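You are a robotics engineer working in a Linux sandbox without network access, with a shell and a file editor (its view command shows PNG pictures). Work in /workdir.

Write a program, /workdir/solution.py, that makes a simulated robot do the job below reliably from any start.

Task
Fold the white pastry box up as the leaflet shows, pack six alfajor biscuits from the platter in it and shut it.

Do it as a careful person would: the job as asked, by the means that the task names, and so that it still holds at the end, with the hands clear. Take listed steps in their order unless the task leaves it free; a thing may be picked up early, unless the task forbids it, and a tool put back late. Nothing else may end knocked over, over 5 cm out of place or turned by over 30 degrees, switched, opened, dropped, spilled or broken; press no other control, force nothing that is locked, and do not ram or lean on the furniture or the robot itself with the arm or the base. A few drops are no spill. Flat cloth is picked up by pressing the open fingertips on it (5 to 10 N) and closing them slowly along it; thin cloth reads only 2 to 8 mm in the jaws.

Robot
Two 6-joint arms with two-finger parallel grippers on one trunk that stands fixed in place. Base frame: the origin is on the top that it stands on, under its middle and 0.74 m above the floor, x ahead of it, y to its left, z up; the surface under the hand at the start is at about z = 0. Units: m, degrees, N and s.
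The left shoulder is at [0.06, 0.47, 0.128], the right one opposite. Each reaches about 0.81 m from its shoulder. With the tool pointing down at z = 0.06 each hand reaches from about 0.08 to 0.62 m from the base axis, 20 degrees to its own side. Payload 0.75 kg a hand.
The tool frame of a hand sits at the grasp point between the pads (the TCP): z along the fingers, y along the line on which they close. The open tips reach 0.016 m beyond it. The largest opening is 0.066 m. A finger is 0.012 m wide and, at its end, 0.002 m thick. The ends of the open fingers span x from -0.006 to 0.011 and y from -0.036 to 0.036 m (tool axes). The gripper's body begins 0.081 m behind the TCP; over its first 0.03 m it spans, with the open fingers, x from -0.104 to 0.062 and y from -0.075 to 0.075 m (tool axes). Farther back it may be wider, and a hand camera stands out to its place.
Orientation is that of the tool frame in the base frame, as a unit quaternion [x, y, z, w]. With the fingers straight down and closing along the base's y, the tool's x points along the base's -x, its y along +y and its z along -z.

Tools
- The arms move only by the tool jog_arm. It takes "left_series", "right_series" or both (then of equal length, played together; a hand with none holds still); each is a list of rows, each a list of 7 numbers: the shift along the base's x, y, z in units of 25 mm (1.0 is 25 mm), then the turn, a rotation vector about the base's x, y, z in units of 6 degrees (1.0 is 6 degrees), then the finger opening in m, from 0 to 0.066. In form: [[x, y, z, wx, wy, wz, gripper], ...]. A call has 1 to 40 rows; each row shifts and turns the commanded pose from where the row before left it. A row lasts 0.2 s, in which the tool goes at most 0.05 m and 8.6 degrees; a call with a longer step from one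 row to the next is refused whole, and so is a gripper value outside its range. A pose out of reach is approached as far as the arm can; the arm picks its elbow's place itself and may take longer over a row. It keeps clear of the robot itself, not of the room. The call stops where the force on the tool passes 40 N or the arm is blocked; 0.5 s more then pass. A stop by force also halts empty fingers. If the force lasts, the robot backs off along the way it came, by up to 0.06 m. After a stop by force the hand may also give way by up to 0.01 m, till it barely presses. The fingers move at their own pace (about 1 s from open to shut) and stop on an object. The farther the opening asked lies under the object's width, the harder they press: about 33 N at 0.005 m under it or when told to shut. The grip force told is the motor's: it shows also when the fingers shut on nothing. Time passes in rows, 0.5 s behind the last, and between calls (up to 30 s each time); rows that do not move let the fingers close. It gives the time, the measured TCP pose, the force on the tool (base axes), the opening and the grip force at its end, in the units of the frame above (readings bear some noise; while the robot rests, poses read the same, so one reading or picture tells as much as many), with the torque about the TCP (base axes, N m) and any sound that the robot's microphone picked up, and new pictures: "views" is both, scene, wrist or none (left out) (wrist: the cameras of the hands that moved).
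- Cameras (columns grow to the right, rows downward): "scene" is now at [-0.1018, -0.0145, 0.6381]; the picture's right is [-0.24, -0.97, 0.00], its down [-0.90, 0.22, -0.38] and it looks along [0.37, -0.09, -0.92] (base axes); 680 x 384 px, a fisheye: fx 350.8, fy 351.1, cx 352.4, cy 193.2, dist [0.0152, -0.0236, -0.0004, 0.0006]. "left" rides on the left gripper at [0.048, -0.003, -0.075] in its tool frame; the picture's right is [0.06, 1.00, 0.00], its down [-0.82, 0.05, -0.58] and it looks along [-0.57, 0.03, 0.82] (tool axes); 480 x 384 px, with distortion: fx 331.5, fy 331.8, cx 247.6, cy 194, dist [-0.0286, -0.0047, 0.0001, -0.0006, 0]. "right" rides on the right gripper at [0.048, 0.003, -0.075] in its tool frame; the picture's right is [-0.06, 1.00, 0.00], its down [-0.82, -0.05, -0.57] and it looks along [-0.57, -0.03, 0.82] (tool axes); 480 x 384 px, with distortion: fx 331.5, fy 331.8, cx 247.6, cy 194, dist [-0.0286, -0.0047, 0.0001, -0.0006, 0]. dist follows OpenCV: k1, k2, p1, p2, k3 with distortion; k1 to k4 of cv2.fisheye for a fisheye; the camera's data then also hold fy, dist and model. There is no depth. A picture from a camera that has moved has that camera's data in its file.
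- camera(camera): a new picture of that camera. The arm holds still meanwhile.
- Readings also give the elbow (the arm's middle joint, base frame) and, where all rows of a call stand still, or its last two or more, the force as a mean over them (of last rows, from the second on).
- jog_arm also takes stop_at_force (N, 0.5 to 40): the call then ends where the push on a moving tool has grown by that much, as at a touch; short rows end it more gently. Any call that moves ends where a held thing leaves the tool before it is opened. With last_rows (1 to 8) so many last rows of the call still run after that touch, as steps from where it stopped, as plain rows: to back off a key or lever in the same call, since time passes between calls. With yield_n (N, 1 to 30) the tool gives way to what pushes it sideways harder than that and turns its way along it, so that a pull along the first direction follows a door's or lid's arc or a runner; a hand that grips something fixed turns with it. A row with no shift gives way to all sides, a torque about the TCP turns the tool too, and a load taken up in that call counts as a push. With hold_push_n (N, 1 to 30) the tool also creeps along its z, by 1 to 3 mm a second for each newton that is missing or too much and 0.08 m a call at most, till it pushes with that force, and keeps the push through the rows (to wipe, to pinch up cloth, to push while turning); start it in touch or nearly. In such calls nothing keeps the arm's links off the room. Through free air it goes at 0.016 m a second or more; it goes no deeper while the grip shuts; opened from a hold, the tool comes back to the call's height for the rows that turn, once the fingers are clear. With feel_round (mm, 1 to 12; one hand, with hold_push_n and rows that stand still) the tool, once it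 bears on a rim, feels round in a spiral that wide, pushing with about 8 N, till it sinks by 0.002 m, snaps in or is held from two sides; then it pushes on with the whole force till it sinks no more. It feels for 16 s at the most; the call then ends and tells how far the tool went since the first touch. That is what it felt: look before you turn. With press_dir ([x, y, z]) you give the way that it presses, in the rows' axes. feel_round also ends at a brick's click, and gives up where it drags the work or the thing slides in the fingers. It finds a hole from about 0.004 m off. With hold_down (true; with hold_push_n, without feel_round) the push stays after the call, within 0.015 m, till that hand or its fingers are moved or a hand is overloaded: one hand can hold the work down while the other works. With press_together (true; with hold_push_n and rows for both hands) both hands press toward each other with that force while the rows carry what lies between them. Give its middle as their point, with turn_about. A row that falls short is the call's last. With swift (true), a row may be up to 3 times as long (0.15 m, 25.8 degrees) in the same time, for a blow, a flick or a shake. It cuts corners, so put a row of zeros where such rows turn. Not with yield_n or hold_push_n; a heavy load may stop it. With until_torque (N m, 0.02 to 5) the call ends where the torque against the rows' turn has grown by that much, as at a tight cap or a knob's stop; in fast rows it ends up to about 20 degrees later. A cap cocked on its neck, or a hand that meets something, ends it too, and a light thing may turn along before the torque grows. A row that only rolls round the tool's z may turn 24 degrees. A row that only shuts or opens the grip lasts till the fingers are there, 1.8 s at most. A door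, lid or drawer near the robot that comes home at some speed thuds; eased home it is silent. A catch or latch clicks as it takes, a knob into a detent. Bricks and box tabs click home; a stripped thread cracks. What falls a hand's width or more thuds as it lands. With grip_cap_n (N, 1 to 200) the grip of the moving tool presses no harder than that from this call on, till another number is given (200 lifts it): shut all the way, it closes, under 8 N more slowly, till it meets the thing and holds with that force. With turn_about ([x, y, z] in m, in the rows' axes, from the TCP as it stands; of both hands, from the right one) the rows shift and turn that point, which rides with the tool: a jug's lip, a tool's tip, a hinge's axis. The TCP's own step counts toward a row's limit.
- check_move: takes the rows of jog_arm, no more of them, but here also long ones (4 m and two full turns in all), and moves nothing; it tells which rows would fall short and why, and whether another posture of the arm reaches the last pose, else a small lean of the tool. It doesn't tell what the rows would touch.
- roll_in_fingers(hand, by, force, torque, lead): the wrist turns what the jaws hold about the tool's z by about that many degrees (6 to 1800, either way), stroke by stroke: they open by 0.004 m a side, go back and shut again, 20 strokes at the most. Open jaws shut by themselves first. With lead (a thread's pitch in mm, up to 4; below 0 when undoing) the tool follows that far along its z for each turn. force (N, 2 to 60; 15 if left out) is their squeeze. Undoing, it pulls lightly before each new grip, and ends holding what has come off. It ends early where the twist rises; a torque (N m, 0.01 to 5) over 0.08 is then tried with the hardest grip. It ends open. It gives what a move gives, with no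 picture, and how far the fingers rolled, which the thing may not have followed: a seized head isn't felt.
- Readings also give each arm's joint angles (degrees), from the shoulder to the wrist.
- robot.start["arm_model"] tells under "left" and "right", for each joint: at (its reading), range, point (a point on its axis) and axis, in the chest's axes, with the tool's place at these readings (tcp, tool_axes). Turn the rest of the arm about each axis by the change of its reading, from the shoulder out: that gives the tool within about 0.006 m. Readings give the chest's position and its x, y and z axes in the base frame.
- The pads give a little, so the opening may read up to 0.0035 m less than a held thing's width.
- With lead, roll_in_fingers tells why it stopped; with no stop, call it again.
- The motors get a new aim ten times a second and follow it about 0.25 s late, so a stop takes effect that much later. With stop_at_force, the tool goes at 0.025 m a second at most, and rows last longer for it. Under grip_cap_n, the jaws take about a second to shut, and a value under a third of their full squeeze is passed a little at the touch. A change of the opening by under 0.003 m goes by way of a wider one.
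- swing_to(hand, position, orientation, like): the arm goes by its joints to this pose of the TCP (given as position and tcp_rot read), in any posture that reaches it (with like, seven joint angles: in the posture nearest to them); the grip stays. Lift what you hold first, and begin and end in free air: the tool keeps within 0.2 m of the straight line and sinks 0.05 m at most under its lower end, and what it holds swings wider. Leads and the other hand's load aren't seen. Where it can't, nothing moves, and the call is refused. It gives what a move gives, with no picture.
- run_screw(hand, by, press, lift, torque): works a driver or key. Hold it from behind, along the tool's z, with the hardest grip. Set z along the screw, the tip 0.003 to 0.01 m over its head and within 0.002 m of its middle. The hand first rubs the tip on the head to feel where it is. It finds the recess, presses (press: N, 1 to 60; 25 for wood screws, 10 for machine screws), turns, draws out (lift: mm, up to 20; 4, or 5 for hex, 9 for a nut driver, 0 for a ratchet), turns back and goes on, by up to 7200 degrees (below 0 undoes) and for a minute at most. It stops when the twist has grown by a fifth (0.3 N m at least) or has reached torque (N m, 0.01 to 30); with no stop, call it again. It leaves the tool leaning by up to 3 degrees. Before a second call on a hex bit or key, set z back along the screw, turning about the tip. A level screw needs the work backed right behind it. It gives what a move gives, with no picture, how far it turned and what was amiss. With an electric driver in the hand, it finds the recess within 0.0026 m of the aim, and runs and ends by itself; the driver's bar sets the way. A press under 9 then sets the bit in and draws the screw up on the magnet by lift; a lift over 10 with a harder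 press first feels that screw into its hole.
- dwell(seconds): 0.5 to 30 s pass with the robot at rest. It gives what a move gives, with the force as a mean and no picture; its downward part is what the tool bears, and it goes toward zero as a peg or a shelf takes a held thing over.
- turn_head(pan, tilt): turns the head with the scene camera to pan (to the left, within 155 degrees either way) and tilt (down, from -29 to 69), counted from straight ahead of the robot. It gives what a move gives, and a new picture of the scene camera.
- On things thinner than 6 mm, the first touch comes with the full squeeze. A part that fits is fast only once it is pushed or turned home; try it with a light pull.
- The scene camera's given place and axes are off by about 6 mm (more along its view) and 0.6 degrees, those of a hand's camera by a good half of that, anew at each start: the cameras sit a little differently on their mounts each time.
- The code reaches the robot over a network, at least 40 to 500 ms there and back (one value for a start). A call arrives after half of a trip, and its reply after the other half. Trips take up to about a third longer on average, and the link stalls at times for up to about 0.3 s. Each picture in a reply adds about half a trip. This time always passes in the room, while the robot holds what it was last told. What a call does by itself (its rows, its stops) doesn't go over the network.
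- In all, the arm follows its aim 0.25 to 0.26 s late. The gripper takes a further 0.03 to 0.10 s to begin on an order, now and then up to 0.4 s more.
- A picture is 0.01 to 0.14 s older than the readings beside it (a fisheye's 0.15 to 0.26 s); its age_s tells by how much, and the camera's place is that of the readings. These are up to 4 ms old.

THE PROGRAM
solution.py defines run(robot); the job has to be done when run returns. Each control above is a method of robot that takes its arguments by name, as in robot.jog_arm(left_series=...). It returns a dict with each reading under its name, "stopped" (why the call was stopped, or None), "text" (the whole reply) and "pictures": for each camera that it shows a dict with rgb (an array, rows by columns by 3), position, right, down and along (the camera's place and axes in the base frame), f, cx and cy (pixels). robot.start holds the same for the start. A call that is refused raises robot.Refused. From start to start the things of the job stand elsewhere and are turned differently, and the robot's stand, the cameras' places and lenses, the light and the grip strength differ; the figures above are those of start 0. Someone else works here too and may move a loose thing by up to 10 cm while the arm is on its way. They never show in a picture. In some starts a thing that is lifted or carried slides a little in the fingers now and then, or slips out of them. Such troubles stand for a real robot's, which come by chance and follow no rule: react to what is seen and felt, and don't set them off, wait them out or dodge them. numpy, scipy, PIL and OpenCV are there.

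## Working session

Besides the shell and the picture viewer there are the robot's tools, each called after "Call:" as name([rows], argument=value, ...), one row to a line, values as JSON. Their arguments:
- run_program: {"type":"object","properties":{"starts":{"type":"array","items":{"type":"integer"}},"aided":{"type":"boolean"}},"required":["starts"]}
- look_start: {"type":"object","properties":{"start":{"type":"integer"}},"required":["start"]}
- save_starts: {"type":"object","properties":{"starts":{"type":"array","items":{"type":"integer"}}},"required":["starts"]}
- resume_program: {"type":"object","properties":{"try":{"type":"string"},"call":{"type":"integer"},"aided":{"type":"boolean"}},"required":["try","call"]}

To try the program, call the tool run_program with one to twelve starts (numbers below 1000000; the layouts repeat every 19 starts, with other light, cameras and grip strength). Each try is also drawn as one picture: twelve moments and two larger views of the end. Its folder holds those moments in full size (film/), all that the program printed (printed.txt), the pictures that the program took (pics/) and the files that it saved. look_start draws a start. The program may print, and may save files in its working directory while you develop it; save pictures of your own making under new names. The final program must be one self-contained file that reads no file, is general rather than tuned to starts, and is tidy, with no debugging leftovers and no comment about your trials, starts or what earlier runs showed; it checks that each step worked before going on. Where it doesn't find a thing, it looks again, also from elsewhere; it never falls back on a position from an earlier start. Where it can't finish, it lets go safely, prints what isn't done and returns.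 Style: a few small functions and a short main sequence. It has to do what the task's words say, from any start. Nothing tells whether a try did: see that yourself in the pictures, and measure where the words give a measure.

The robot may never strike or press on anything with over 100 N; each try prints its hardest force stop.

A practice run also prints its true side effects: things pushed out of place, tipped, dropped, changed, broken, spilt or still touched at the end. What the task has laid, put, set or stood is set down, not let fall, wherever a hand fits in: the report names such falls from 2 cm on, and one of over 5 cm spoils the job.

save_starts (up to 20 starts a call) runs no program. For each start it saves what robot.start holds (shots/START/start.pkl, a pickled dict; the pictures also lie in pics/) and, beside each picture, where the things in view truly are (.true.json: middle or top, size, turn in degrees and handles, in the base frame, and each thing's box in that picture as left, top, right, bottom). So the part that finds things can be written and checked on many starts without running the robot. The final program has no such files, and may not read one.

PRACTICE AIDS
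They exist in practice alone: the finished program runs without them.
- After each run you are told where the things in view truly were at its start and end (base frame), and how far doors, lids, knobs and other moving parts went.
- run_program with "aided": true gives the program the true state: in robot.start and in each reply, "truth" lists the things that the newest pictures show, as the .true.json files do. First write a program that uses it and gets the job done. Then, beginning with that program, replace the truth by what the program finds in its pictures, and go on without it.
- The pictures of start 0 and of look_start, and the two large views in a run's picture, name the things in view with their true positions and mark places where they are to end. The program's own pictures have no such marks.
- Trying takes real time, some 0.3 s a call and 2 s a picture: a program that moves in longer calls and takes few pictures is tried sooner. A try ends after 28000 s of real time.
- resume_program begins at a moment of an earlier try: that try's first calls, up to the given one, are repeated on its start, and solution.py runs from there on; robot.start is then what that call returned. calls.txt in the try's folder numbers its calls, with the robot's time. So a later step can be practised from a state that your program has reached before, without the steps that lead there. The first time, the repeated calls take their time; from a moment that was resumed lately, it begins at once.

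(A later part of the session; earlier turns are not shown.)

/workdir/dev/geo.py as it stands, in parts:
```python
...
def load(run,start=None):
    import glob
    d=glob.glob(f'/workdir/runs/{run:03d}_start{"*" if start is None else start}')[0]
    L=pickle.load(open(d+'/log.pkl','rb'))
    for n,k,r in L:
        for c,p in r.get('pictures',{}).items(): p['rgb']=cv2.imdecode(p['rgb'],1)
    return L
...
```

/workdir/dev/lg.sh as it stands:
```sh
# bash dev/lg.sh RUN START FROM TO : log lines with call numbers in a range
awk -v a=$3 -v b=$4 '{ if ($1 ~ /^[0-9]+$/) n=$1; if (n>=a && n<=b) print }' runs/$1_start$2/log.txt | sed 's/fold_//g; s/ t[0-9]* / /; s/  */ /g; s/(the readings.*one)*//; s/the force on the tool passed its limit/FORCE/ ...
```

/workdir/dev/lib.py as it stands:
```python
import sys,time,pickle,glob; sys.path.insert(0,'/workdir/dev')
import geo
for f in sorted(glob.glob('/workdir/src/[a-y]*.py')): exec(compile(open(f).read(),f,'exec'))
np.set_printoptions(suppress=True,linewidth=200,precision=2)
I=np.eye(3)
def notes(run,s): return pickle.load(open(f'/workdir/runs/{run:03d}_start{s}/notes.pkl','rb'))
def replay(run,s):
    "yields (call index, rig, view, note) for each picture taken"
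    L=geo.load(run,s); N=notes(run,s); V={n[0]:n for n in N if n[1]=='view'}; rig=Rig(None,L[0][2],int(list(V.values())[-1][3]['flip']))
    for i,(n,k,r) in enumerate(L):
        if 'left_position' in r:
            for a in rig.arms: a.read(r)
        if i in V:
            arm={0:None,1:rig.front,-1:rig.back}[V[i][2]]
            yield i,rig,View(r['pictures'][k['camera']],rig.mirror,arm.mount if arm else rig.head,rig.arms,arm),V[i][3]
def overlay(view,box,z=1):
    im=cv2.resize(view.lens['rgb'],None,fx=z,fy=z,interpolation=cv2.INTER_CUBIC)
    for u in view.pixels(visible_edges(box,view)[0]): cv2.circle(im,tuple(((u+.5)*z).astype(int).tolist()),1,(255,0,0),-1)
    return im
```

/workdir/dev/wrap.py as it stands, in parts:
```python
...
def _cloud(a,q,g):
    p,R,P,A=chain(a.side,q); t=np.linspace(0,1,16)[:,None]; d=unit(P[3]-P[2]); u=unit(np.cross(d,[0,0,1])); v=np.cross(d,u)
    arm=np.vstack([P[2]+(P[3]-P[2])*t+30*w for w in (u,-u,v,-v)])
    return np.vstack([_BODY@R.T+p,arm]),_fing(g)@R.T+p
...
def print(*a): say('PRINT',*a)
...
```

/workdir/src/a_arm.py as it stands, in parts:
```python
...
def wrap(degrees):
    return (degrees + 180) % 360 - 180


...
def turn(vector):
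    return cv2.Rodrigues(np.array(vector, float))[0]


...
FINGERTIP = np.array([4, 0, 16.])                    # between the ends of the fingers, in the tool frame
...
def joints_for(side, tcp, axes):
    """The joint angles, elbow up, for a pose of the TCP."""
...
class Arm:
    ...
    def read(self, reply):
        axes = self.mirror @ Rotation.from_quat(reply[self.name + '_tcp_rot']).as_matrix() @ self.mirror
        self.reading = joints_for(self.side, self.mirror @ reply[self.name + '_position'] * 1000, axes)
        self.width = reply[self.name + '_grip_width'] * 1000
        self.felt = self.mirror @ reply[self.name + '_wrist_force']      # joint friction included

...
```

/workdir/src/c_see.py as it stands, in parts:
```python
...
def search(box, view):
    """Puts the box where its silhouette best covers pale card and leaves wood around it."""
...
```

```bash
cd /workdir; for s in 0 12 16 18 4; do echo "== $s"; grep "## fold_side near" -A10 runs/053_start$s/log.txt | grep -E "##|hold F|peel K" | sed 's/fold_side>//g; s/ t[0-9]* / /; s/  */ /g' | cut -c1-150 | head -$([ $s = 4 -o $s = 12 ] && echo 24 || echo 8); done
```

```text
== 0
## fold_side near 0
99 hold F(267 -125 3) e(-0.1 -0.9 2.8) f(5 -11 24) g30 | 
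101 peel K(109 -144 7) e(-0.6 -0.4 3.2) f(-3 1 24) g66 | 
102 peel K(116 -144 10) e(3.1 -0.9 1.2) f(-9 1 -4) g66 F(267 -125 3) e(-0.3 -0.7 3.0) f(4 8 15) g30 | NS=1
103 peel K(123 -144 37) e(11.6 -4.7 -3.6) f(0 0 -7) g66 | NS=-0
104 peel K(115 -144 42) e(1.3 0.3 -0.7) f(0 0 -6) g66 F(267 -125 3) e(-0.0 -1.1 2.8) f(-7 15 15) g30 | 
## fold_side near 1
114 hold F(269 -126 3) e(-2.4 -1.6 2.9) f(-2 0 16) g30 | 
== 12
## fold_side near 0
100 hold F(265 -125 3) e(-0.7 0.0 3.6) f(4 -7 23) g30 | 
102 peel K(108 -147 7) e(-1.1 -0.9 3.0) f(-4 -3 21) g66 | 
103 peel K(114 -147 10) e(3.1 -1.6 -0.1) f(-9 -1 -5) g66 F(265 -125 3) e(-0.9 0.1 3.5) f(7 4 20) g30 | NS=1
104 peel K(122 -147 37) e(12.6 -3.2 -2.2) f(-1 1 -7) g66 | NS=-0
105 peel K(114 -147 42) e(0.3 0.3 0.3) f(1 1 -6) g66 F(265 -125 3) e(-1.1 -0.0 3.7) f(-7 16 15) g30 | 
## fold_side near 1
115 hold F(266 -128 3) e(0.2 -1.3 3.7) f(4 -11 21) g30 | 
116 hold F(266 -128 3) e(0.3 -1.3 3.6) f(5 -10 24) g30 | 
118 peel K(109 -150 7) e(-1.4 -0.2 2.3) f(-4 0 22) g66 | 
119 peel K(115 -150 9) e(3.2 -1.3 0.3) f(-12 3 -4) g66 F(266 -128 3) e(0.1 -1.1 3.5) f(8 0 22) g30 | 
120 peel K(123 -150 36) e(12.5 -4.1 -3.3) f(-1 0 -7) g66 | 
121 peel K(115 -150 41) e(0.3 0.0 -0.7) f(1 0 -7) g66 F(266 -128 3) e(-0.3 -0.9 3.7) f(2 -4 24) g30 | 
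## fold_side near 2
131 hold F(266 -129 3) e(0.8 -0.5 3.5) f(2 -3 16) g30 | B(224 -147 181)
132 hold F(266 -129 3) e(0.8 -0.4 3.4) f(3 -6 25) g30 | 
134 peel K(109 -152 7) e(-0.8 -1.2 2.3) f(-4 -4 22) g66 | 
135 peel K(115 -152 9) e(3.6 -2.0 0.7) f(-14 -6 -4) g66 F(266 -129 3) e(0.7 -0.3 3.2) f(13 -7 26) g30 | 
136 peel K(123 -152 36) e(13.6 -4.1 -3.4) f(-1 0 -7) g66 | NS=4
137 peel K(115 -152 41) e(0.0 0.8 -0.2) f(1 0 -6) g66 F(266 -129 3) e(0.4 -0.1 3.4) f(0 -2 22) g30 | 
== 16
## fold_side near 0
106 hold F(267 -125 3) e(-1.3 -1.0 3.6) f(3 -9 25) g30 | 
108 peel K(110 -146 7) e(0.5 -1.7 0.2) f(-2 2 14) g66 | 
109 peel K(117 -146 7) e(1.7 -2.0 0.3) f(-14 -5 1) g66 F(267 -125 3) e(-1.3 -0.8 3.6) f(9 -5 22) g30 | 
110 peel K(124 -146 34) e(12.3 -5.5 -2.1) f(-1 -2 -7) g66 | NS=2
111 peel K(116 -146 39) e(0.4 0.0 1.0) f(0 0 -6) g66 F(267 -125 3) e(-1.5 -1.1 3.7) f(-2 2 17) g30 | 
## fold_side near 1
121 hold F(272 -125 3) e(-0.8 -1.3 3.6) f(4 -10 23) g30 | 
== 18
## fold_side near 0
108 hold F(264 -126 3) e(0.0 -0.5 2.9) f(6 -13 22) g30 | 
109 hold F(264 -126 3) e(0.1 -0.5 2.8) f(3 -8 23) g30 | 
111 peel K(107 -153 7) e(-0.3 -0.5 1.5) f(-3 -1 17) g66 | 
112 peel K(114 -153 8) e(0.6 -0.1 0.4) f(-14 0 -5) g66 F(264 -126 3) e(-0.3 -0.0 2.8) f(7 3 22) g30 | NS=1
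113 peel K(121 -152 35) e(11.8 -2.9 -2.9) f(-1 -1 -7) g66 | NS=0
114 peel K(113 -153 40) e(2.1 1.1 0.9) f(1 1 -6) g66 F(264 -126 3) e(0.3 0.2 2.8) f(-5 11 18) g30 | 
## fold_side near 1
== 4
## fold_side near 0
105 hold F(270 -125 3) e(-1.4 -2.3 2.7) f(4 -14 19) g30 | B(231 -144 180)
106 hold F(270 -125 3) e(-1.6 -2.2 2.6) f(6 -12 26) g30 | 
108 peel K(112 -147 7) e(0.3 0.1 1.9) f(-2 2 22) g66 | 
109 peel K(119 -147 9) e(1.5 -0.7 0.4) f(-14 6 -4) g66 F(270 -125 3) e(-1.8 -2.1 2.7) f(9 -4 22) g30 | NS=1
110 peel K(127 -147 35) e(12.5 -5.5 -3.4) f(-2 -2 -7) g66 | NS=0
111 peel K(118 -147 41) e(-0.0 -0.7 0.2) f(1 -2 -6) g66 F(270 -125 3) e(-2.1 -1.2 2.7) f(-5 8 18) g30 | 
## fold_side near 1
121 hold F(269 -126 3) e(-2.7 -2.5 2.6) f(5 -13 21) g30 | 
122 hold F(269 -126 3) e(-2.7 -2.5 2.5) f(-2 2 19) g30 | 
123 hold F(269 -126 3) e(-2.9 -2.3 2.4) f(-2 0 23) g30 | 
125 peel K(112 -148 7) e(-0.7 -0.0 2.3) f(-3 -2 23) g66 | 
126 peel K(120 -149 9) e(0.0 0.0 0.0) f(-1 1 0) g66 F(267 -127 6) e(0.0 0.0 0.0) f(-2 7 2) g30 stopped in row 5 (left hand): the force on the tool pas
## fold_side near 0
132 hold F(271 -126 3) e(-2.8 -0.3 2.8) f(4 -12 23) g30 | B(233 -145 180)
133 hold F(271 -126 3) e(-2.9 -0.3 2.9) f(2 -6 21) g30 | 
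134 hold F(271 -126 3) e(-2.9 -0.3 2.7) f(-2 3 24) g30 | 
136 peel K(114 -148 7) e(0.8 -0.2 2.2) f(-2 0 21) g66 | 
137 peel K(120 -148 9) e(2.2 -0.9 0.4) f(-14 -1 -6) g66 F(271 -126 3) e(-3.0 -0.5 2.8) f(10 -8 26) g30 | 
138 peel K(128 -147 36) e(12.2 -4.1 -2.9) f(-1 0 -6) g66 | 
139 peel K(119 -148 41) e(2.6 -0.6 1.4) f(1 2 -6) g66 F(271 -126 3) e(-3.0 0.0 2.8) f(0 -4 23) g30 | 
## fold_side near 1
149 hold F(271 -127 3) e(-1.2 -1.1 2.7) f(5 -9 22) g30 | B(233 -146 180)
150 hold F(271 -127 3) e(-1.3 -1.2 2.7) f(5 -17 25) g30 | 
```

```bash
cd /workdir; grep -h -B2 -E "force on the tool|out of reach" runs/053_start{8,12,13,14,16,18}/log.txt | grep -v -E "PRINT|^--" | sed 's/fold_//g; s/ t[0-9]* / /; s/  */ /g; s/the force on the tool passed its limit.*|/FORCE|/' | cut -c1-170 | grep -B1 -E "FORCE|reach" | grep -v "^--"
```

```text
81 bring_box>drag F(183 -141 3) e(-1.0 -0.6 0.6) f(3 -16 15) g0 K(184 -307 3) e(-1.3 0.1 -0.5) f(-1 1 14) g0 | 
82 bring_box>drag F(186 -141 4) e(0.0 0.0 0.0) f(3 -4 3) g0 K(186 -306 4) e(0.0 0.0 0.0) f(4 2 -1) g0 stopped in row 3 (right hand): FORCE| B(186 -151 180)
183 bring_box>drag F(228 -137 3) e(-2.3 -1.7 1.2) f(4 -15 19) g0 K(226 -303 3) e(-0.3 1.4 -0.4) f(2 4 14) g0 | 
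184 bring_box>drag F(212 -94 10) e(0.0 0.0 0.0) f(-5 14 0) g0 K(215 -260 5) e(0.0 0.0 0.0) f(2 2 -0) g0 stopped in row 6 (right hand): FORCE| BW=-1 IW=98 B(215 -103 180)
221 wing>bend K(101 -230 34) e(1.4 0.8 0.8) f(-6 7 2) g0 | NWg=84 B(192 -29 180)
222 wing>bend K(136 -231 8) e(0.0 0.0 0.0) f(0 -2 6) g0 stopped in row 15 (right hand): FORCE| NWg=172
87 bring_box>drag F(187 -134 3) e(-0.5 -0.6 1.1) f(2 -10 15) g0 K(185 -300 3) e(-0.8 -0.1 -0.1) f(2 -3 21) g0 | 
88 bring_box>drag F(205 -136 5) e(0.0 0.0 0.0) f(8 -18 4) g0 K(203 -299 3) e(0.0 0.0 0.0) f(7 2 -1) g0 stopped in row 4 (right hand): FORCE| B(204 -141 180)
253 wing>bend K(98 -231 34) e(0.5 0.7 0.6) f(-5 7 3) g0 | NWg=85
254 wing>bend K(133 -234 8) e(0.0 0.0 0.0) f(0 -4 4) g0 stopped in row 15 (right hand): FORCE| NWg=172
365 shut>shut_lid>over K(249 -266 110) e(-1.4 -1.8 0.3) f(1 -1 4) g66 | 
366 shut>shut_lid K(246 -235 75) e(0.0 0.0 0.0) f(-1 2 -6) g66 stopped in row 8 (right hand): FORCE| FW=90 B(233 -12 185) b(284 20 12)
96 bring_box>drag F(183 -139 3) e(-0.0 -0.1 1.1) f(0 1 14) g0 K(186 -305 3) e(-1.0 -0.4 0.1) f(1 -5 17) g0 | 
97 bring_box>drag F(193 -139 5) e(0.0 0.0 0.0) f(6 -10 5) g0 K(197 -302 4) e(0.0 0.0 0.0) f(10 2 2) g0 stopped in row 3 (left hand): FORCE| B(198 -145 182)
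215 bring_box>drag F(218 -141 3) e(-0.9 0.6 0.9) f(3 -8 20) g0 K(222 -307 3) e(-0.1 1.0 -0.3) f(-2 -6 26) g0 | 
216 bring_box>drag F(210 -110 11) e(0.0 0.0 0.0) f(-4 11 0) g0 K(219 -277 5) e(0.0 0.0 0.0) f(3 4 -2) g0 stopped in row 5 (left hand): FORCE| BW=-1 L=1 B(217 -116 183)
294 bring_box>drag F(234 10 13) e(1.7 -14.6 23.7) f(1 -6 22) g0 K(254 -210 13) e(-0.9 -1.3 -3.3) f(2 1 6) g0 | FW=43 T=1 WT=51 IW=65
295 bring_box>drag F(235 -5 35) e(0.0 0.0 0.0) f(0 0 0) g0 K(251 -210 3) e(0.0 0.0 0.0) f(-1 -1 -2) g0 stopped in row 4 (right hand): FORCE| FW=39 L=1 T=0 WT=50 IW=67
179 bring_box>drag F(228 -133 3) e(-2.4 -0.7 1.7) f(2 -8 16) g0 K(226 -299 3) e(-1.0 1.1 0.7) f(-1 -4 24) g0 | 
180 bring_box>drag F(224 -130 11) e(0.0 0.0 0.0) f(-5 15 0) g0 K(225 -293 4) e(0.0 0.0 0.0) f(1 4 2) g0 stopped in row 3 (right hand): FORCE| B(227 -137 180)
217 wing>bend K(102 -232 34) e(1.3 1.0 1.9) f(-5 5 3) g0 | NWg=84 B(195 -32 180)
218 wing>bend K(138 -233 9) e(0.0 0.0 0.0) f(-2 -5 4) g0 stopped in row 15 (right hand): FORCE| NWg=172
93 bring_box>drag F(188 -128 3) e(-2.3 -0.9 1.2) f(2 -11 16) g0 K(186 -294 3) e(0.5 0.0 1.2) f(4 -7 22) g0 | 
94 bring_box>drag F(196 -131 5) e(0.0 0.0 0.0) f(6 -16 3) g0 K(193 -293 5) e(0.0 0.0 0.0) f(4 3 1) g0 stopped in row 3 (right hand): FORCE| B(188 -135 180)
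226 ear>over F(88 -89 24) e(-0.6 -0.0 -0.4) f(0 -3 4) g0 | 
227 ear F(118 -47 25) e(0.0 0.0 0.0) f(0 -14 4) g0 left hand out of reach, approached as far as the arm can | NS=83 NFE=3
342 flap>bend K(264 -310 4) e(2.6 -6.8 -1.9) f(-5 -23 6) g0 | 
343 flap>bend K(270 -304 32) e(0.0 0.0 0.0) f(2 0 6) g0 stopped in row 6 (right hand): FORCE| F=22 B(231 -33 187)
95 bring_box>drag F(185 -139 3) e(-0.5 -0.4 1.4) f(1 -4 17) g0 K(190 -304 3) e(0.7 -0.3 0.7) f(1 -5 24) g0 | 
96 bring_box>drag F(190 -139 5) e(0.0 0.0 0.0) f(4 -10 4) g0 K(197 -303 4) e(0.0 0.0 0.0) f(7 2 -0) g0 stopped in row 3 (left hand): FORCE| B(191 -151 182)
```

```bash
cd /workdir; python3 - <<'E'
import re,glob
for d in sorted(glob.glob('runs/053_start*')):
    L=open(d+'/log.txt').read().split('\n'); name=''
    for i,l in enumerate(L):
        if l.startswith('##'): name=l[8:]
        if 'peel>over' in l and 'side far' not in name:
            g=lambda l:re.search(r'K\((\S+) \S+ (\S+)\) e\((.*?)\) f\((.*?)\)',l)
            try: print(d[14:],name,*[f'e({g(x)[3]}) f({g(x)[4]}) '+' '.join(re.findall(r'\b(?:NS|FWg|NWg|F)=\S+',x)) +' /' for x in L[i+1:i+4]], ' '.join(re.findall(r'\b(?:NS|FWg|NWg|F)=\S+',L[i+4])))
            except Exception as e: print(d[14:],name,'x')
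E
```

```text
0 side near 0 e(-0.6 -0.4 3.2) f(-3 1 24)  / e(3.1 -0.9 1.2) f(-9 1 -4) NS=1 / e(11.6 -4.7 -3.6) f(0 0 -7) NS=-0 / 
0 side near 1 e(-1.3 -0.1 3.0) f(-4 -2 28)  / e(3.6 -1.3 0.2) f(-13 -2 -4)  / e(1.4 -1.8 -4.3) f(-12 0 -4) NS=27 / NS=7
12 side near 0 e(-1.1 -0.9 3.0) f(-4 -3 21)  / e(3.1 -1.6 -0.1) f(-9 -1 -5) NS=1 / e(12.6 -3.2 -2.2) f(-1 1 -7) NS=-0 / 
12 side near 1 e(-1.4 -0.2 2.3) f(-4 0 22)  / e(3.2 -1.3 0.3) f(-12 3 -4)  / e(12.5 -4.1 -3.3) f(-1 0 -7)  / 
12 side near 2 e(-0.8 -1.2 2.3) f(-4 -4 22)  / e(3.6 -2.0 0.7) f(-14 -6 -4)  / e(13.6 -4.1 -3.4) f(-1 0 -7) NS=4 / 
12 wing far 0 e(-1.2 0.0 0.8) f(-1 2 15)  / e(-1.5 -1.8 0.2) f(21 8 -1)  / e(-2.1 -3.2 -1.1) f(12 1 -1) FWg=38 / FWg=16
12 wing near 0 e(-0.5 -0.8 2.1) f(-4 -2 25)  / e(2.4 -1.8 0.2) f(-12 9 -0)  / e(1.2 -2.0 -2.0) f(-10 0 -4) NWg=34 / NWg=13
12 flap 0 e(-1.5 -0.5 0.2) f(-1 -3 22)  / e(-0.1 -1.1 0.5) f(-9 -21 14)  / e(0.3 5.7 -0.2) f(1 0 -6) F=5 / 
13 side near 0 e(-0.7 -0.6 1.2) f(-3 1 24)  / e(2.1 -1.8 0.1) f(-13 -1 -3)  / e(0.1 -2.4 -3.1) f(-14 -1 -5) NS=29 / NS=8
13 wing far 0 e(-0.6 -0.2 -0.6) f(2 0 12)  / e(-0.6 -0.8 0.5) f(23 10 -2)  / e(-0.2 -1.5 -0.1) f(18 8 2) FWg=36 / FWg=14
13 wing near 0 e(-0.2 -1.3 1.1) f(-3 0 26)  / e(1.5 -2.9 0.3) f(-11 6 -3)  / e(0.4 -3.2 -1.6) f(-11 2 -5) NWg=34 / NWg=12
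13 flap 0 e(-2.4 -0.5 -0.3) f(0 -1 23)  / e(-1.1 -0.1 0.4) f(-9 -15 16) NWg=90 / e(-0.7 -3.2 -4.1) f(2 -12 -6) F=34 / F=12
14 side near 0 e(-0.5 -0.5 2.7) f(-3 -2 25)  / e(1.8 -1.1 0.2) f(-12 -2 -5)  / e(-0.6 -1.0 -3.7) f(-12 -1 -5) NS=28 / NS=8
14 wing far 0 e(-0.6 -1.9 2.6) f(-3 -5 18)  / e(-1.7 -1.9 0.4) f(23 8 -1)  / e(-0.5 -2.4 -1.3) f(19 8 0) FWg=34 / FWg=12
14 wing near 0 e(0.1 -0.4 2.3) f(-4 -1 25)  / e(1.2 -1.5 0.0) f(-13 1 -4)  / e(-0.1 -1.6 -1.8) f(-12 1 -4) NWg=34 / NWg=12
14 flap 0 e(-1.2 -0.3 1.6) f(-5 -3 23)  / e(0.7 -0.5 0.2) f(-4 -15 -1)  / e(-1.6 4.7 -1.2) f(1 0 -7) F=9 / 
16 side near 0 e(0.5 -1.7 0.2) f(-2 2 14)  / e(1.7 -2.0 0.3) f(-14 -5 1)  / e(12.3 -5.5 -2.1) f(-1 -2 -7) NS=2 / 
16 side near 1 e(-0.5 -1.8 0.4) f(-2 3 19)  / e(2.7 -2.3 -0.2) f(-15 -10 7)  / e(2.0 -2.5 -3.7) f(-13 -2 -3) NS=33 / NS=12
16 wing far 0 e(0.7 0.4 1.6) f(0 0 16)  / e(-1.5 0.4 0.2) f(22 8 -2)  / e(-0.1 -0.8 -1.8) f(19 7 1) FWg=34 / FWg=12
16 wing near 0 e(0.1 -0.8 0.4) f(-2 -3 13)  / e(1.4 -0.9 0.2) f(-12 5 3)  / e(8.7 -4.1 -3.6) f(-1 0 -8) NWg=3 / 
16 flap 0 e(-0.8 -0.7 1.7) f(-2 -5 30)  / e(-0.5 -1.3 0.2) f(-10 -19 6)  / e(-3.0 5.2 -2.6) f(-1 -1 -8)  / 
16 flap -1 e(0.2 -0.2 1.7) f(1 -4 27) F=15 / e(-0.1 4.4 1.4) f(-4 -8 1) F=25 / e(-3.9 2.2 -3.4) f(0 -4 -9) F=52 / F=24
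17 side near 0 e(-0.6 -1.1 1.6) f(-4 0 20)  / e(2.8 -1.8 0.4) f(-12 -2 -6) NS=1 / e(0.7 -2.0 -3.3) f(-11 1 -6) NS=28 / NS=8
18 side near 0 e(-0.3 -0.5 1.5) f(-3 -1 17)  / e(0.6 -0.1 0.4) f(-14 0 -5) NS=1 / e(11.8 -2.9 -2.9) f(-1 -1 -7) NS=0 / 
18 side near 1 e(-0.2 -1.4 1.2) f(-1 -4 16)  / e(0.8 -1.7 0.3) f(-14 -5 -1)  / e(11.7 -2.0 -0.8) f(0 -1 -6) NS=6 / 
18 wing far 0 e(-0.5 -0.1 1.3) f(1 -2 16)  / e(-2.3 -2.5 0.4) f(22 5 -1)  / e(-1.0 -2.7 -1.5) f(18 6 0) FWg=35 / FWg=12
18 wing near 0 e(-0.4 -0.9 1.4) f(-3 -7 18)  / e(0.3 -1.1 -0.1) f(-13 2 -3)  / e(-0.5 -1.4 -1.1) f(-11 -1 -3) NWg=36 / NWg=13
18 flap 0 e(-1.1 0.6 0.9) f(-3 -3 25)  / e(-0.3 -1.2 0.3) f(-11 -23 16)  / e(-1.0 4.6 -0.4) f(0 -1 -7) F=4 / 
4 side near 0 e(0.3 0.1 1.9) f(-2 2 22)  / e(1.5 -0.7 0.4) f(-14 6 -4) NS=1 / e(12.5 -5.5 -3.4) f(-2 -2 -7) NS=0 / 
4 side near 1 x
4 side near 0 e(0.8 -0.2 2.2) f(-2 0 21)  / e(2.2 -0.9 0.4) f(-14 -1 -6)  / e(12.2 -4.1 -2.9) f(-1 0 -6)  / 
4 side near 1 e(-0.3 0.4 2.0) f(-2 -2 25)  / e(2.1 -0.8 0.5) f(-15 2 -3)  / e(0.0 -1.0 -3.3) f(-13 -1 -5) NS=28 / NS=8
4 wing far 0 e(-0.3 -0.8 0.9) f(2 0 14)  / e(-1.9 -1.6 1.6) f(24 7 -3) FWg=2 / e(-1.4 -2.0 -0.3) f(18 8 1) FWg=36 / FWg=14
4 wing near 0 e(0.4 -2.1 2.0) f(-3 -6 20)  / e(2.0 -2.5 0.1) f(-12 0 -6)  / e(8.6 -3.0 -2.0) f(-1 0 -6) NWg=4 / 
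4 flap 0 e(-2.0 -0.5 0.5) f(-4 -3 21)  / e(-0.4 -1.3 0.3) f(-8 -20 11)  / e(-1.6 4.4 -0.5) f(1 -1 -7) F=10 / 
8 side near 0 e(-0.2 -0.0 2.6) f(-4 -2 24)  / e(1.2 -1.0 -0.5) f(-14 -1 -6)  / e(-0.3 -1.2 -3.0) f(-13 0 -5) NS=29 / NS=9
8 wing far 0 e(0.0 -0.9 0.9) f(1 -2 16)  / e(-1.4 -0.4 0.1) f(21 8 -0)  / e(-0.7 -1.3 -1.3) f(18 6 -0) FWg=35 / FWg=13
8 wing near 0 e(0.6 -0.3 2.1) f(-4 -2 21)  / e(1.1 -0.6 -0.3) f(-15 4 -4)  / e(-0.5 -0.8 -2.7) f(-14 1 -5) NWg=33 / NWg=12
8 flap 0 e(-1.3 0.4 0.2) f(0 -1 24)  / e(-0.6 -1.4 0.2) f(-7 -19 12)  / e(0.0 -4.0 -3.2) f(0 -15 -4) F=35 / F=14
```

```bash
cd /workdir; grep -m2 -B5 "out of reach" runs/053_start5/log.txt | cut -c1-200 | head -8; echo; grep -m1 -B6 -A8 "out of reach" runs/053_start17/log.txt | cut -c1-200; echo; bash dev/lg.sh 053 16 163 178;  bash dev/lg.sh 053 16 216 231
```

```text
83 t212 lift F(142 -121 72) e(0.2 -1.0 0.2) f(0 1 -6) g30 K(291 -178 72) e(1.0 0.5 0.4) f(0 0 -5) g0   | 
84 t217 park F(280 280 150) e(0.9 -0.7 0.9) f(7 -5 0) g40 K(280 -370 150) e(-2.0 1.8 1.3) f(6 4 1) g40   | 
85    box (185 -140 177) moved (-0.6 -2.4 -0.3) err (4.5 -0.5 -0.1) share 0.88 FS 84/85
## drag 0
86 t223 bring_box>drag F(185 -134 13) e(-1.3 0.1 -2.2) f(0 -3 3) g0 K(176 -300 13) e(-0.1 -0.9 -0.5) f(1 0 6) g0   | 
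87 t224 bring_box>drag F(183 -136 5) e(0.0 0.0 0.0) f(1 -6 13) g0 K(176 -300 6) e(0.0 0.0 0.0) f(1 -3 5) g0 right hand out of reach, approached as far as the arm can  | 
PRINT drag: right hand out of reach, approached as far as the arm can

125 t326 lift F(267 -124 72) e(0.3 1.3 -0.9) f(0 1 -5) g30 K(117 -177 72) e(1.1 0.8 -1.8) f(0 1 -6) g0   | 
126 t330 park F(280 280 150) e(1.0 -1.3 2.8) f(6 -7 1) g40 K(280 -370 150) e(-0.8 0.4 1.9) f(-6 -1 -3) g40   | 
127    box (224 -140 181) moved (0.5 0.1 0.3) err (-1.0 1.3 0.5) share 0.71 NS 84/84
## fold_ear far back 0
128 t336 fold_ear>hold>over F(179 -101 10) e(0.1 0.7 -2.5) f(1 -2 3) g0   | 
129 t338 fold_ear>hold F(179 -101 3) e(-2.6 -1.2 2.6) f(0 -3 11) g0   | 
130 t339 fold_ear>hold F(177 -102 6) e(0.0 0.0 0.0) f(0 -3 12) g0 left hand out of reach, approached as far as the arm can  | 
PRINT fold_ear: left hand out of reach, approached as far as the arm can
131 t341 let_go F(176 -99 5) e(0.0 0.0 0.0) f(1 -12 4) g0 K(284 -370 167) e(0.0 0.0 0.0) f(2 1 -5) g40 left hand out of reach, approached as far as the arm can  |  B(225 -139 181)
PRINT fold_ear: left hand out of reach, approached as far as the arm can
132 t343 let_go F(168 -71 52) e(1.5 5.0 -1.5) f(2 -11 -3) g0 K(284 -370 222) e(2.1 0.4 7.7) f(-1 2 -5) g40   |  B(224 -137 180)
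133 t344 lift F(168 -71 72) e(0.2 5.4 -0.4) f(1 1 -5) g0 K(284 -370 222) e(2.0 0.3 8.5) f(1 1 -5) g40   | 
134 t348 park F(280 280 150) e(3.6 0.7 -0.1) f(-1 -1 -5) g40 K(280 -370 150) e(1.5 -0.7 3.9) f(-1 0 3) g40   | 
135    box (223 -136 181) moved (-1.0 4.3 -0.3) err (-1.0 0.8 0.5) share 0.74 FS 84/84 FBE -30/-34
## fold_ear far back -1

163 lift F(274 -63 72) e(0.8 1.7 -0.5) f(-1 0 -7) g0 K(182 -166 72) e(-1.2 0.1 -1.5) f(0 0 -8) g0 | NFE=-29
164 park F(280 280 150) e(0.7 0.0 1.9) f(7 -6 0) g40 K(280 -370 150) e(1.6 -0.6 -0.6) f(-7 -3 -6) g40 | 
165 box (188 -152 198) moved (-43.8 -9.2 17.1) err (6.6 0.5 -0.4) share 0.70 FS 87/85 FFE -12/-15
## drag 1
166 bring_box>drag F(186 -147 13) e(-1.0 -1.3 -1.2) f(1 -5 3) g0 K(238 -304 13) e(0.8 1.6 1.6) f(2 -1 5) g0 | 
167 bring_box>drag F(186 -147 3) e(-1.7 -0.8 1.7) f(0 -6 16) g0 K(238 -304 3) e(-1.0 -0.0 1.3) f(0 2 14) g0 | 
168 bring_box>drag F(228 -134 3) e(-4.0 -1.7 1.5) f(-10 9 13) g0 K(220 -300 3) e(0.2 -1.3 1.7) f(13 2 7) g0 | B(202 -145 195)
169 bring_box>lift F(228 -134 72) e(-2.4 -0.0 -3.8) f(-1 1 -6) g0 K(220 -300 72) e(0.1 -1.5 -1.3) f(0 0 -7) g0 | 
170 bring_box>park F(280 280 150) e(2.7 1.1 2.8) f(5 -6 0) g40 K(280 -370 150) e(-0.3 0.3 0.7) f(-7 -3 -4) g40 | 
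171 box (209 -144 195) moved (-19.1 -4.5 17.8) err (6.0 0.3 -0.2) share 0.67
## drag 1
172 bring_box>drag F(207 -139 13) e(0.3 0.2 -0.8) f(1 -2 4) g0 K(250 -299 13) e(1.4 -0.6 -0.2) f(2 0 5) g0 | 
173 bring_box>drag F(207 -139 3) e(-0.5 0.7 1.5) f(-1 3 14) g0 K(250 -299 3) e(-0.4 -0.9 1.5) f(2 -3 15) g0 | 
174 bring_box>drag F(228 -134 3) e(-4.0 -1.2 1.7) f(-11 13 13) g0 K(222 -300 3) e(-1.6 -0.3 1.5) f(13 2 7) g0 | B(211 -143 193)
175 bring_box>lift F(228 -134 72) e(-2.1 0.8 -2.7) f(0 1 -7) g0 K(222 -300 72) e(-0.6 -1.5 0.9) f(0 0 -7) g0 | 
176 bring_box>park F(280 280 150) e(2.4 -0.4 5.2) f(6 -6 1) g40 K(280 -370 150) e(-0.9 1.1 0.8) f(-7 -3 -5) g40 | 
177 box (217 -143 193) moved (-10.6 -2.8 15.2) err (5.6 -0.0 -0.2) share 0.68
## drag 1
178 bring_box>drag F(216 -137 13) e(-0.4 -0.8 -2.4) f(0 -5 4) g0 K(253 -299 13) e(1.1 0.8 0.2) f(3 -1 6) g0 | 
216 bring_box>park F(280 280 150) e(0.7 0.3 4.2) f(7 -6 1) g40 K(280 -370 150) e(-0.2 0.2 0.6) f(-6 -4 -5) g40 | 
217 box (226 -141 185) moved (-2.3 -1.3 6.4) err (5.9 -0.0 -0.0) share 0.68
## drag 0
218 bring_box>drag F(225 -135 13) e(-1.2 0.6 0.2) f(1 -4 4) g0 K(241 -301 13) e(-0.2 0.2 1.2) f(2 0 6) g0 | 
219 bring_box>drag F(225 -135 3) e(-0.8 -0.1 1.7) f(-2 9 14) g0 K(241 -301 3) e(-0.2 0.3 1.3) f(-3 -2 20) g0 | 
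220 bring_box>drag F(228 -134 3) e(2.5 -0.3 1.8) f(-5 6 8) g0 K(226 -300 3) e(0.4 0.9 1.6) f(14 0 9) g0 | 
221 bring_box>lift F(228 -134 72) e(-0.4 -1.0 -4.6) f(0 2 -7) g0 K(226 -300 72) e(-1.6 -0.2 -0.1) f(0 1 -8) g0 | 
222 bring_box>park F(280 280 150) e(0.8 0.5 3.8) f(6 -6 2) g40 K(280 -370 150) e(2.6 1.6 -0.0) f(-6 -5 -5) g40 | 
223 box (227 -143 185) moved (-1.5 -2.5 6.2) err (5.7 -0.3 -0.1) share 0.70
## ear near front 0
224 ear>hold>over K(278 -160 10) e(-0.8 -1.7 1.5) f(2 2 4) g0 | 
225 ear>hold K(278 -160 3) e(-2.5 -1.2 1.6) f(-6 -10 21) g0 | 
226 ear>over F(88 -89 24) e(-0.6 -0.0 -0.4) f(0 -3 4) g0 | 
227 ear F(118 -47 25) e(0.0 0.0 0.0) f(0 -14 4) g0 left hand out of reach | NS=83 NFE=3
PRINT ear: left hand out of reach
228 let_go F(99 -27 73) e(0.9 1.2 6.0) f(0 -11 -3) g0 K(284 -174 57) e(-3.2 -3.9 -11.0) f(-2 0 -7) g0 | FBE=83 NS=84 NFE=-10 B(223 -142 184)
229 lift F(99 -27 73) e(0.7 1.7 6.1) f(0 -11 -2) g0 K(284 -174 72) e(-3.0 -4.4 -11.6) f(-1 0 -7) g0 | 
230 park F(280 280 150) e(0.5 1.1 3.2) f(0 -1 -5) g40 K(280 -370 150) e(2.0 2.6 1.7) f(7 4 1) g40 | 
231 box (229 -142 184) moved (2.5 1.0 -1.1) err (6.2 0.1 -0.3) share 0.65 NS 84/84 NFE -15/-10
## drag -1
```

```bash
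cd /workdir; cat > dev/q1.py <<'E'
exec(open('/workdir/dev/lib.py').read())
def cmds(run,s):
    "commanded TCP of each call's end, rebuilt from rows"
    L=geo.load(run,s); c={}
    for i,(n,k,r) in enumerate(L):
        if i==0: c={h:(np.array(r[h+'_position'])*1000,Rotation.from_quat(r[h+'_tcp_rot']).as_matrix()) for h in('left','right')}
        if n=='jog_arm':
            out={}
            for h in c:
                p,R=c[h]; tr=[]
                for w in k[h+'_series']: p=p+25*np.array(w[:3]); R=turn(np.radians(w[3:6])*6)@R; tr.append((p,R))
                c[h]=p,R; out[h]=tr
            yield i,out,r
            if r['stopped'] or any('reach' in x for x in r): c={h:(np.array(r[h+'_position'])*1000,Rotation.from_quat(r[h+'_tcp_rot']).as_matrix()) for h in c}
if __name__=='__main__':
  for run,s,calls in ((53,5,[87]),(53,17,[129,130,131]),(53,16,[227])):
    for i,o,r in cmds(run,s):
        if i in calls:
            print(s,i,{k:v for k,v in r.items() if 'reach' in k})
            for h in o: p,R=o[h][-1]; print('  ',h,p,'tip',p+R@FINGERTIP,'got',np.array(r[h+'_position'])*1000,r[h+'_joint angles'])
  low=[]
  for s in (0,1,3,4,8,12,13,14,16,18):
    low+=[(round((p+R@FINGERTIP)[2],1),round(p[2],1),s,i,h) for i,o,r in cmds(53,s) for h in o for p,R in o[h][-1:]]
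  print(sorted(low)[:12])
E
python3 dev/q1.py
```

```text
5 87 {'right hand out of reach, approached as far as the arm can': "row 2 (row 2: the arm would meet the robot's body; short by 0.003 m and 0.0 degrees)"}
   left [ 184.49 -117.06   -2.94] tip [ 180.71 -121.43  -18.39] got [ 183.  -125.1   21.7] [77.5, 44.5, 0.0, 63.1, 3.2, 52.2, 71.3]
   right [ 175.65 -305.34    3.87] tip [ 170.98 -299.38  -10.78] got [ 179.  -302.9   22.8] [35.4, -20.7, 0.0, 159.0, 37.2, 33.7, 7.7]
17 129 {}
   left [164.32 -91.35 -12.7 ] tip [ 170.59 -100.18  -25.15] got [ 156.2 -102.3   18.9] [82.0, 33.4, 0.0, 89.6, -11.7, 22.7, -95.3]
   right [ 284.51 -365.9   164.89] tip [ 284.67 -370.1   148.94] got [ 282.1 -367.7  165.6] [25.2, -20.0, 0.0, 122.5, -0.7, 78.1, -66.6]
17 130 {'left hand out of reach, approached as far as the arm can': "row 1 (row 1: the arm would meet the robot's body; short by 0.015 m and 2.0 degrees)"}
   left [163.63 -85.14 -25.83] tip [169.86 -93.56 -38.57] got [ 156.2 -102.3   18.9] [82.0, 33.4, 0.0, 89.6, -11.6, 22.7, -95.3]
   right [ 284.51 -365.9   164.89] tip [ 284.67 -370.1   148.94] got [ 282.2 -367.7  165.6] [25.2, -19.9, 0.0, 122.4, -0.7, 78.1, -66.6]
17 131 {'left hand out of reach, approached as far as the arm can': "row 5 (row 5: the arm would meet the robot's body; short by 0.016 m and 0.0 degrees)"}
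   left [148.98 -74.58  85.04] tip [155.46 -83.99  73.14] got [155.8 -99.7  18.8] [82.0, 33.1, 0.0, 89.9, -11.7, 23.0, -95.3]
   right [ 283.45 -368.36  229.49] tip [ 283.91 -372.4   213.51] got [ 285.3 -368.3  180.1] [24.8, -20.3, 0.0, 119.9, -0.6, 80.5, -66.6]
16 227 {'left hand out of reach, approached as far as the arm can': "row 7 (row 7: the arm would meet the robot's body; short by 0.003 m and 1.0 degrees)"}
   left [174.77 -49.11  27.88] tip [176.45 -55.32  12.69] got [119.2 -34.8  37.1] [91.9, 26.2, 0.0, 96.1, -33.9, 43.0, 117.2]
   right [ 276.99 -166.02    5.98] tip [ 270.56 -162.68   -8.84] got [ 277.3 -164.7   17.7] [45.9, 13.5, 0.0, 117.7, 23.1, 46.3, 25.3]
[(np.float64(-72.7), np.float64(-58.5), 12, 274, 'left'), (np.float64(-72.7), np.float64(-58.5), 12, 275, 'left'), (np.float64(-72.7), np.float64(-58.5), 12, 276, 'left'), (np.float64(-72.7), np.float64(-58.5), 12, 279, 'left'), (np.float64(-72.7), np.float64(-58.5), 12, 280, 'left'), (np.float64(-72.7), np.float64(-58.5), 12, 281, 'left'), (np.float64(-72.7), np.float64(-58.5), 12, 282, 'left'), (np.float64(-72.7), np.float64(-58.5), 12, 283, 'left'), (np.float64(-72.7), np.float64(-58.5), 12, 284, 'left'), (np.float64(-69.4), np.float64(-54.8), 16, 350, 'left'), (np.float64(-69.4), np.float64(-54.8), 16, 351, 'left'), (np.float64(-69.4), np.float64(-54.8), 16, 352, 'left')]
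```

```bash
cd /workdir; cat > dev/q2.py <<'E'
__name__='x'; exec(open('/workdir/dev/q1.py').read())
w=open('/workdir/dev/wrap.py').read(); exec(w[w.index('def _bx'):w.index('_LIM')])
class A: pass
res=[]
for s in (0,1,3,4,5,8,12,13,14,16,17,18):
    names={int(l.split()[0]):l.split()[2] for l in open(f'/workdir/runs/053_start{s}/log.txt') if l[0].isdigit()}
    for i,o,r in cmds(53,s):
        for h in o:
            ev=[v for k,v in r.items() if 'reach' in k and h in k]; tr=o[h]
            if ev: tr=tr[int(ev[0].split()[1])-1:][:1]
            elif r['stopped'] or any('reach' in k for k in r): continue
            a=A(); a.side=1 if h=='left' else -1; best=[1e9,1e9,1e9]
            for p,R in tr[::-2]:
                if p[0]>240 and abs(p[1])<300: continue
                try: q=joints_for(a.side,p,R)
                except Trouble: continue
                b,_=_cloud(a,q,0); n=len(_BODY)
                d=np.hypot(b[:,0]+.16*b[:,2],b[:,1])-28-12*(b[:,2]<110)
                best=np.minimum(best,[d[:n].min(),d[n:].min(),np.hypot(b[:n,0]-60,b[:n,1]-470*a.side).min()-92])
            res.append((*np.round(best),s,i,h[0],names.get(i,''),ev[0][-28:] if ev else ''))
for k,nm in enumerate(('hand-pole','forearm-pole','hand-base')):
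    print(nm); seen=set(); c=0
    for x in sorted(res,key=lambda x:x[k]):
        key=(x[3],x[6].split('>')[0],bool(x[7]))
        if key in seen: continue
        seen.add(key); print('  ',int(x[k]),*x[3:]); c+=1
        if c>8: break
E
python3 dev/q2.py
```

```text
hand-pole
   4 16 228 l let_go 
   6 16 229 l lift 
   8 16 227 l fold_ear  by 0.003 m and 1.0 degrees)
   10 17 143 l fold_ear>hold  by 0.012 m and 2.0 degrees)
   11 16 242 l fold_ear 
   12 4 195 l fold_ear 
   12 17 142 l fold_ear>hold 
   14 17 132 l let_go 
   15 14 137 l fold_ear 
forearm-pole
   30 16 227 l fold_ear  by 0.003 m and 1.0 degrees)
   32 16 228 l let_go 
   39 16 242 l fold_ear 
   39 16 249 l square_sides>over 
   42 16 229 l lift 
   44 14 144 l square_sides>over 
   45 4 202 l square_sides>over 
   46 12 187 l square_sides>over 
   46 18 172 r fold_ear 
hand-base
   -2 5 106 r bring_box>let_go 
   2 18 154 l fold_ear 
   5 5 111 r bring_box>drag  by 0.003 m and 0.0 degrees)
   7 8 21 r bring_box>drag 
   7 13 139 l fold_ear 
   9 4 177 r fold_ear 
   10 3 93 r bring_box>drag 
   10 17 68 r rate>survey>look_at>over 
   11 12 56 r rate>survey>look_at>over 
```

```bash
cd /workdir; bash dev/lg.sh 053 16 157 162; grep -E "drag F.*B\(|drag F.*FORCE" runs/053_start16/log.txt | cut -c1-140 | sed 's/bring_box>drag//'; cat dev/geo.py; cat > dev/q3.py <<'E'
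exec(open('/workdir/dev/lib.py').read())
import sys
run=int(sys.argv[1]); ims=[]
for a in sys.argv[2:]:
    s,*cs=map(int,a.split(':'))
    for i,rig,v,n in replay(run,s):
        if i in cs:
            im=v.lens['rgb'].copy()
            if not v.carrier: im=cv2.resize(im[60:270,210:540],None,fx=1.9,fy=1.9,interpolation=cv2.INTER_CUBIC)
            im=cv2.resize(im,(627,399)) if not v.carrier else cv2.copyMakeBorder(im,0,15,0,147,0)
            cv2.putText(im,f'{s}:{i}',(5,20),0,.7,(255,255,0),2); ims.append(im)
ims+=[ims[0]*0]*(len(ims)%2)
cv2.imwrite('/workdir/view/a.png',np.vstack([np.hstack(ims[i:i+2]) for i in range(0,len(ims),2)])[...,::-1])
E
python3 dev/q3.py 53 16:171:177 0:112 1:86
```

```text
157 ear>hold K(182 -166 3) e(0.6 0.2 1.2) f(2 2 26) g0 | 
158 ear>hold K(182 -166 3) e(0.4 0.3 1.4) f(2 -2 2) g0 | 
159 ear>over F(362 -74 26) e(-1.6 -1.4 -0.0) f(2 -4 4) g0 | 
160 ear F(281 -49 22) e(-1.0 -0.9 -0.7) f(8 -14 -4) g0 | FFE=-12 FBE=86 B(197 -141 196)
161 ear F(305 -125 22) e(5.3 2.7 -1.1) f(-9 17 -0) g0 | FFE=-15 FS=85 B(183 -153 198)
162 ear F(274 -63 24) e(1.6 -0.2 -1.2) f(7 -14 -3) g0 | B(181 -153 199)
21 t67  F(185 5 3) e(0.9 2.3 2.2) f(9 -6 8) g0 K(258 -232 3) e(-0.3 0.6 3.0) f(-14 -11 20) g0   | FFE=1 FBE=1 NFE=1 B(195 -122
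27 t85  F(180 11 3) e(1.7 2.0 2.1) f(10 -7 9) g0 K(297 -182 3) e(1.0 0.5 3.7) f(-9 -14 18) g0   | NFE=0 B(187 -125 150)
33 t103  F(229 9 3) e(1.0 -0.5 2.2) f(9 -7 11) g0 K(308 -221 3) e(0.9 -0.4 3.6) f(-12 -16 23) g0   |  B(182 -134 180)
94 t263  F(196 -131 5) e(0.0 0.0 0.0) f(6 -16 3) g0 K(193 -293 5) e(0.0 0.0 0.0) f(4 3 1) g0 stopped in row 3 (right hand): th
101 t282  F(228 -134 3) e(-4.9 -0.3 1.5) f(0 10 16) g0 K(228 -300 3) e(-3.2 0.6 1.2) f(-20 -5 19) g0   |  B(217 -139 181)
168 t474  F(228 -134 3) e(-4.0 -1.7 1.5) f(-10 9 13) g0 K(220 -300 3) e(0.2 -1.3 1.7) f(13 2 7) g0   |  B(202 -145 195)
174 t491  F(228 -134 3) e(-4.0 -1.2 1.7) f(-11 13 13) g0 K(222 -300 3) e(-1.6 -0.3 1.5) f(13 2 7) g0   |  B(211 -143 193)
180 t509  F(228 -134 3) e(-4.6 -1.5 1.9) f(-11 10 13) g0 K(223 -300 3) e(-0.7 -0.4 1.7) f(12 2 8) g0   | FS=84 B(213 -142 191)
186 t526  F(228 -134 3) e(-5.3 -2.5 1.6) f(-11 10 14) g0 K(223 -300 3) e(0.8 -0.3 1.6) f(14 2 9) g0   |  B(218 -143 190)
192 t543  F(228 -134 3) e(9.9 2.9 2.1) f(0 -3 4) g0 K(224 -300 3) e(0.5 0.4 1.5) f(12 2 6) g0   |  B(217 -140 187)
208 t587  F(228 -134 3) e(-5.4 -1.0 1.6) f(-12 14 14) g0 K(225 -300 3) e(-2.0 0.4 1.6) f(12 2 5) g0   |  B(219 -141 186)
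285 t798  F(185 -19 3) e(0.1 -1.3 2.6) f(0 2 1) g0 K(185 -185 3) e(-0.3 -1.7 0.7) f(6 -1 16) g0   | WT=82 IW=97 BW=-1 L=1 B(18
307 t856  F(185 -19 3) e(-0.4 -0.4 1.8) f(2 0 -1) g0 K(186 -240 3) e(-0.6 0.5 1.0) f(-10 -8 15) g0   |  B(184 -26 179)
329 t916  F(234 -31 3) e(2.8 2.3 1.5) f(-3 18 14) g0 K(265 -249 3) e(-0.1 -0.2 1.3) f(-16 -6 16) g0   |  B(232 -35 186)
import numpy as np, cv2, pickle, json
def project(cam,P):
    P=np.asarray(P,float); d=P-np.asarray(cam['position'])
    x,y,z=d@np.asarray(cam['right']),d@np.asarray(cam['down']),d@np.asarray(cam['along'])
    k=cam['dist']
    if cam['model']=='fisheye':
        r=np.hypot(x,y)+1e-12; t=np.arctan2(r,z); s=t*(1+k[0]*t**2+k[1]*t**4+k[2]*t**6+k[3]*t**8)/r
        a,b=x*s,y*s
    else:
        x=x/z;y=y/z; r2=x*x+y*y; s=1+k[0]*r2+k[1]*r2**2+k[4]*r2**3
        a=x*s+2*k[2]*x*y+k[3]*(r2+2*x*x); b=y*s+k[2]*(r2+2*y*y)+2*k[3]*x*y
    return np.stack([cam['f']*a+cam['cx'],cam['fy']*b+cam['cy']],-1)
def truth(s):
    T={}
    for c in ('scene','left','right'):
        for x in json.load(open(f'shots/{s}/pics/000_{c}.true.json'))['things']: T[x['name']]=x
    return T
def load(run,start=None):
    import glob
    d=glob.glob(f'/workdir/runs/{run:03d}_start{"*" if start is None else start}')[0]
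    L=pickle.load(open(d+'/log.pkl','rb'))
    for n,k,r in L:
        for c,p in r.get('pictures',{}).items(): p['rgb']=cv2.imdecode(p['rgb'],1)
    return L
def sheet(ims,cols,path='view/a.png',scale=1,rgb=True):
    ims=[cv2.resize(i,None,fx=scale,fy=scale,interpolation=cv2.INTER_AREA if scale<1 else cv2.INTER_CUBIC) for i in ims]
    h=max(i.shape[0] for i in ims); w=max(i.shape[1] for i in ims)
    ims=[cv2.copyMakeBorder(i,0,h-i.shape[0],0,w-i.shape[1],cv2.BORDER_CONSTANT) for i in ims]
    while len(ims)%cols: ims.append(ims[0]*0)
    o=np.vstack([np.hstack(ims[i:i+cols]) for i in range(0,len(ims),cols)])
    cv2.imwrite(path,o[...,::-1] if rgb else o)
```

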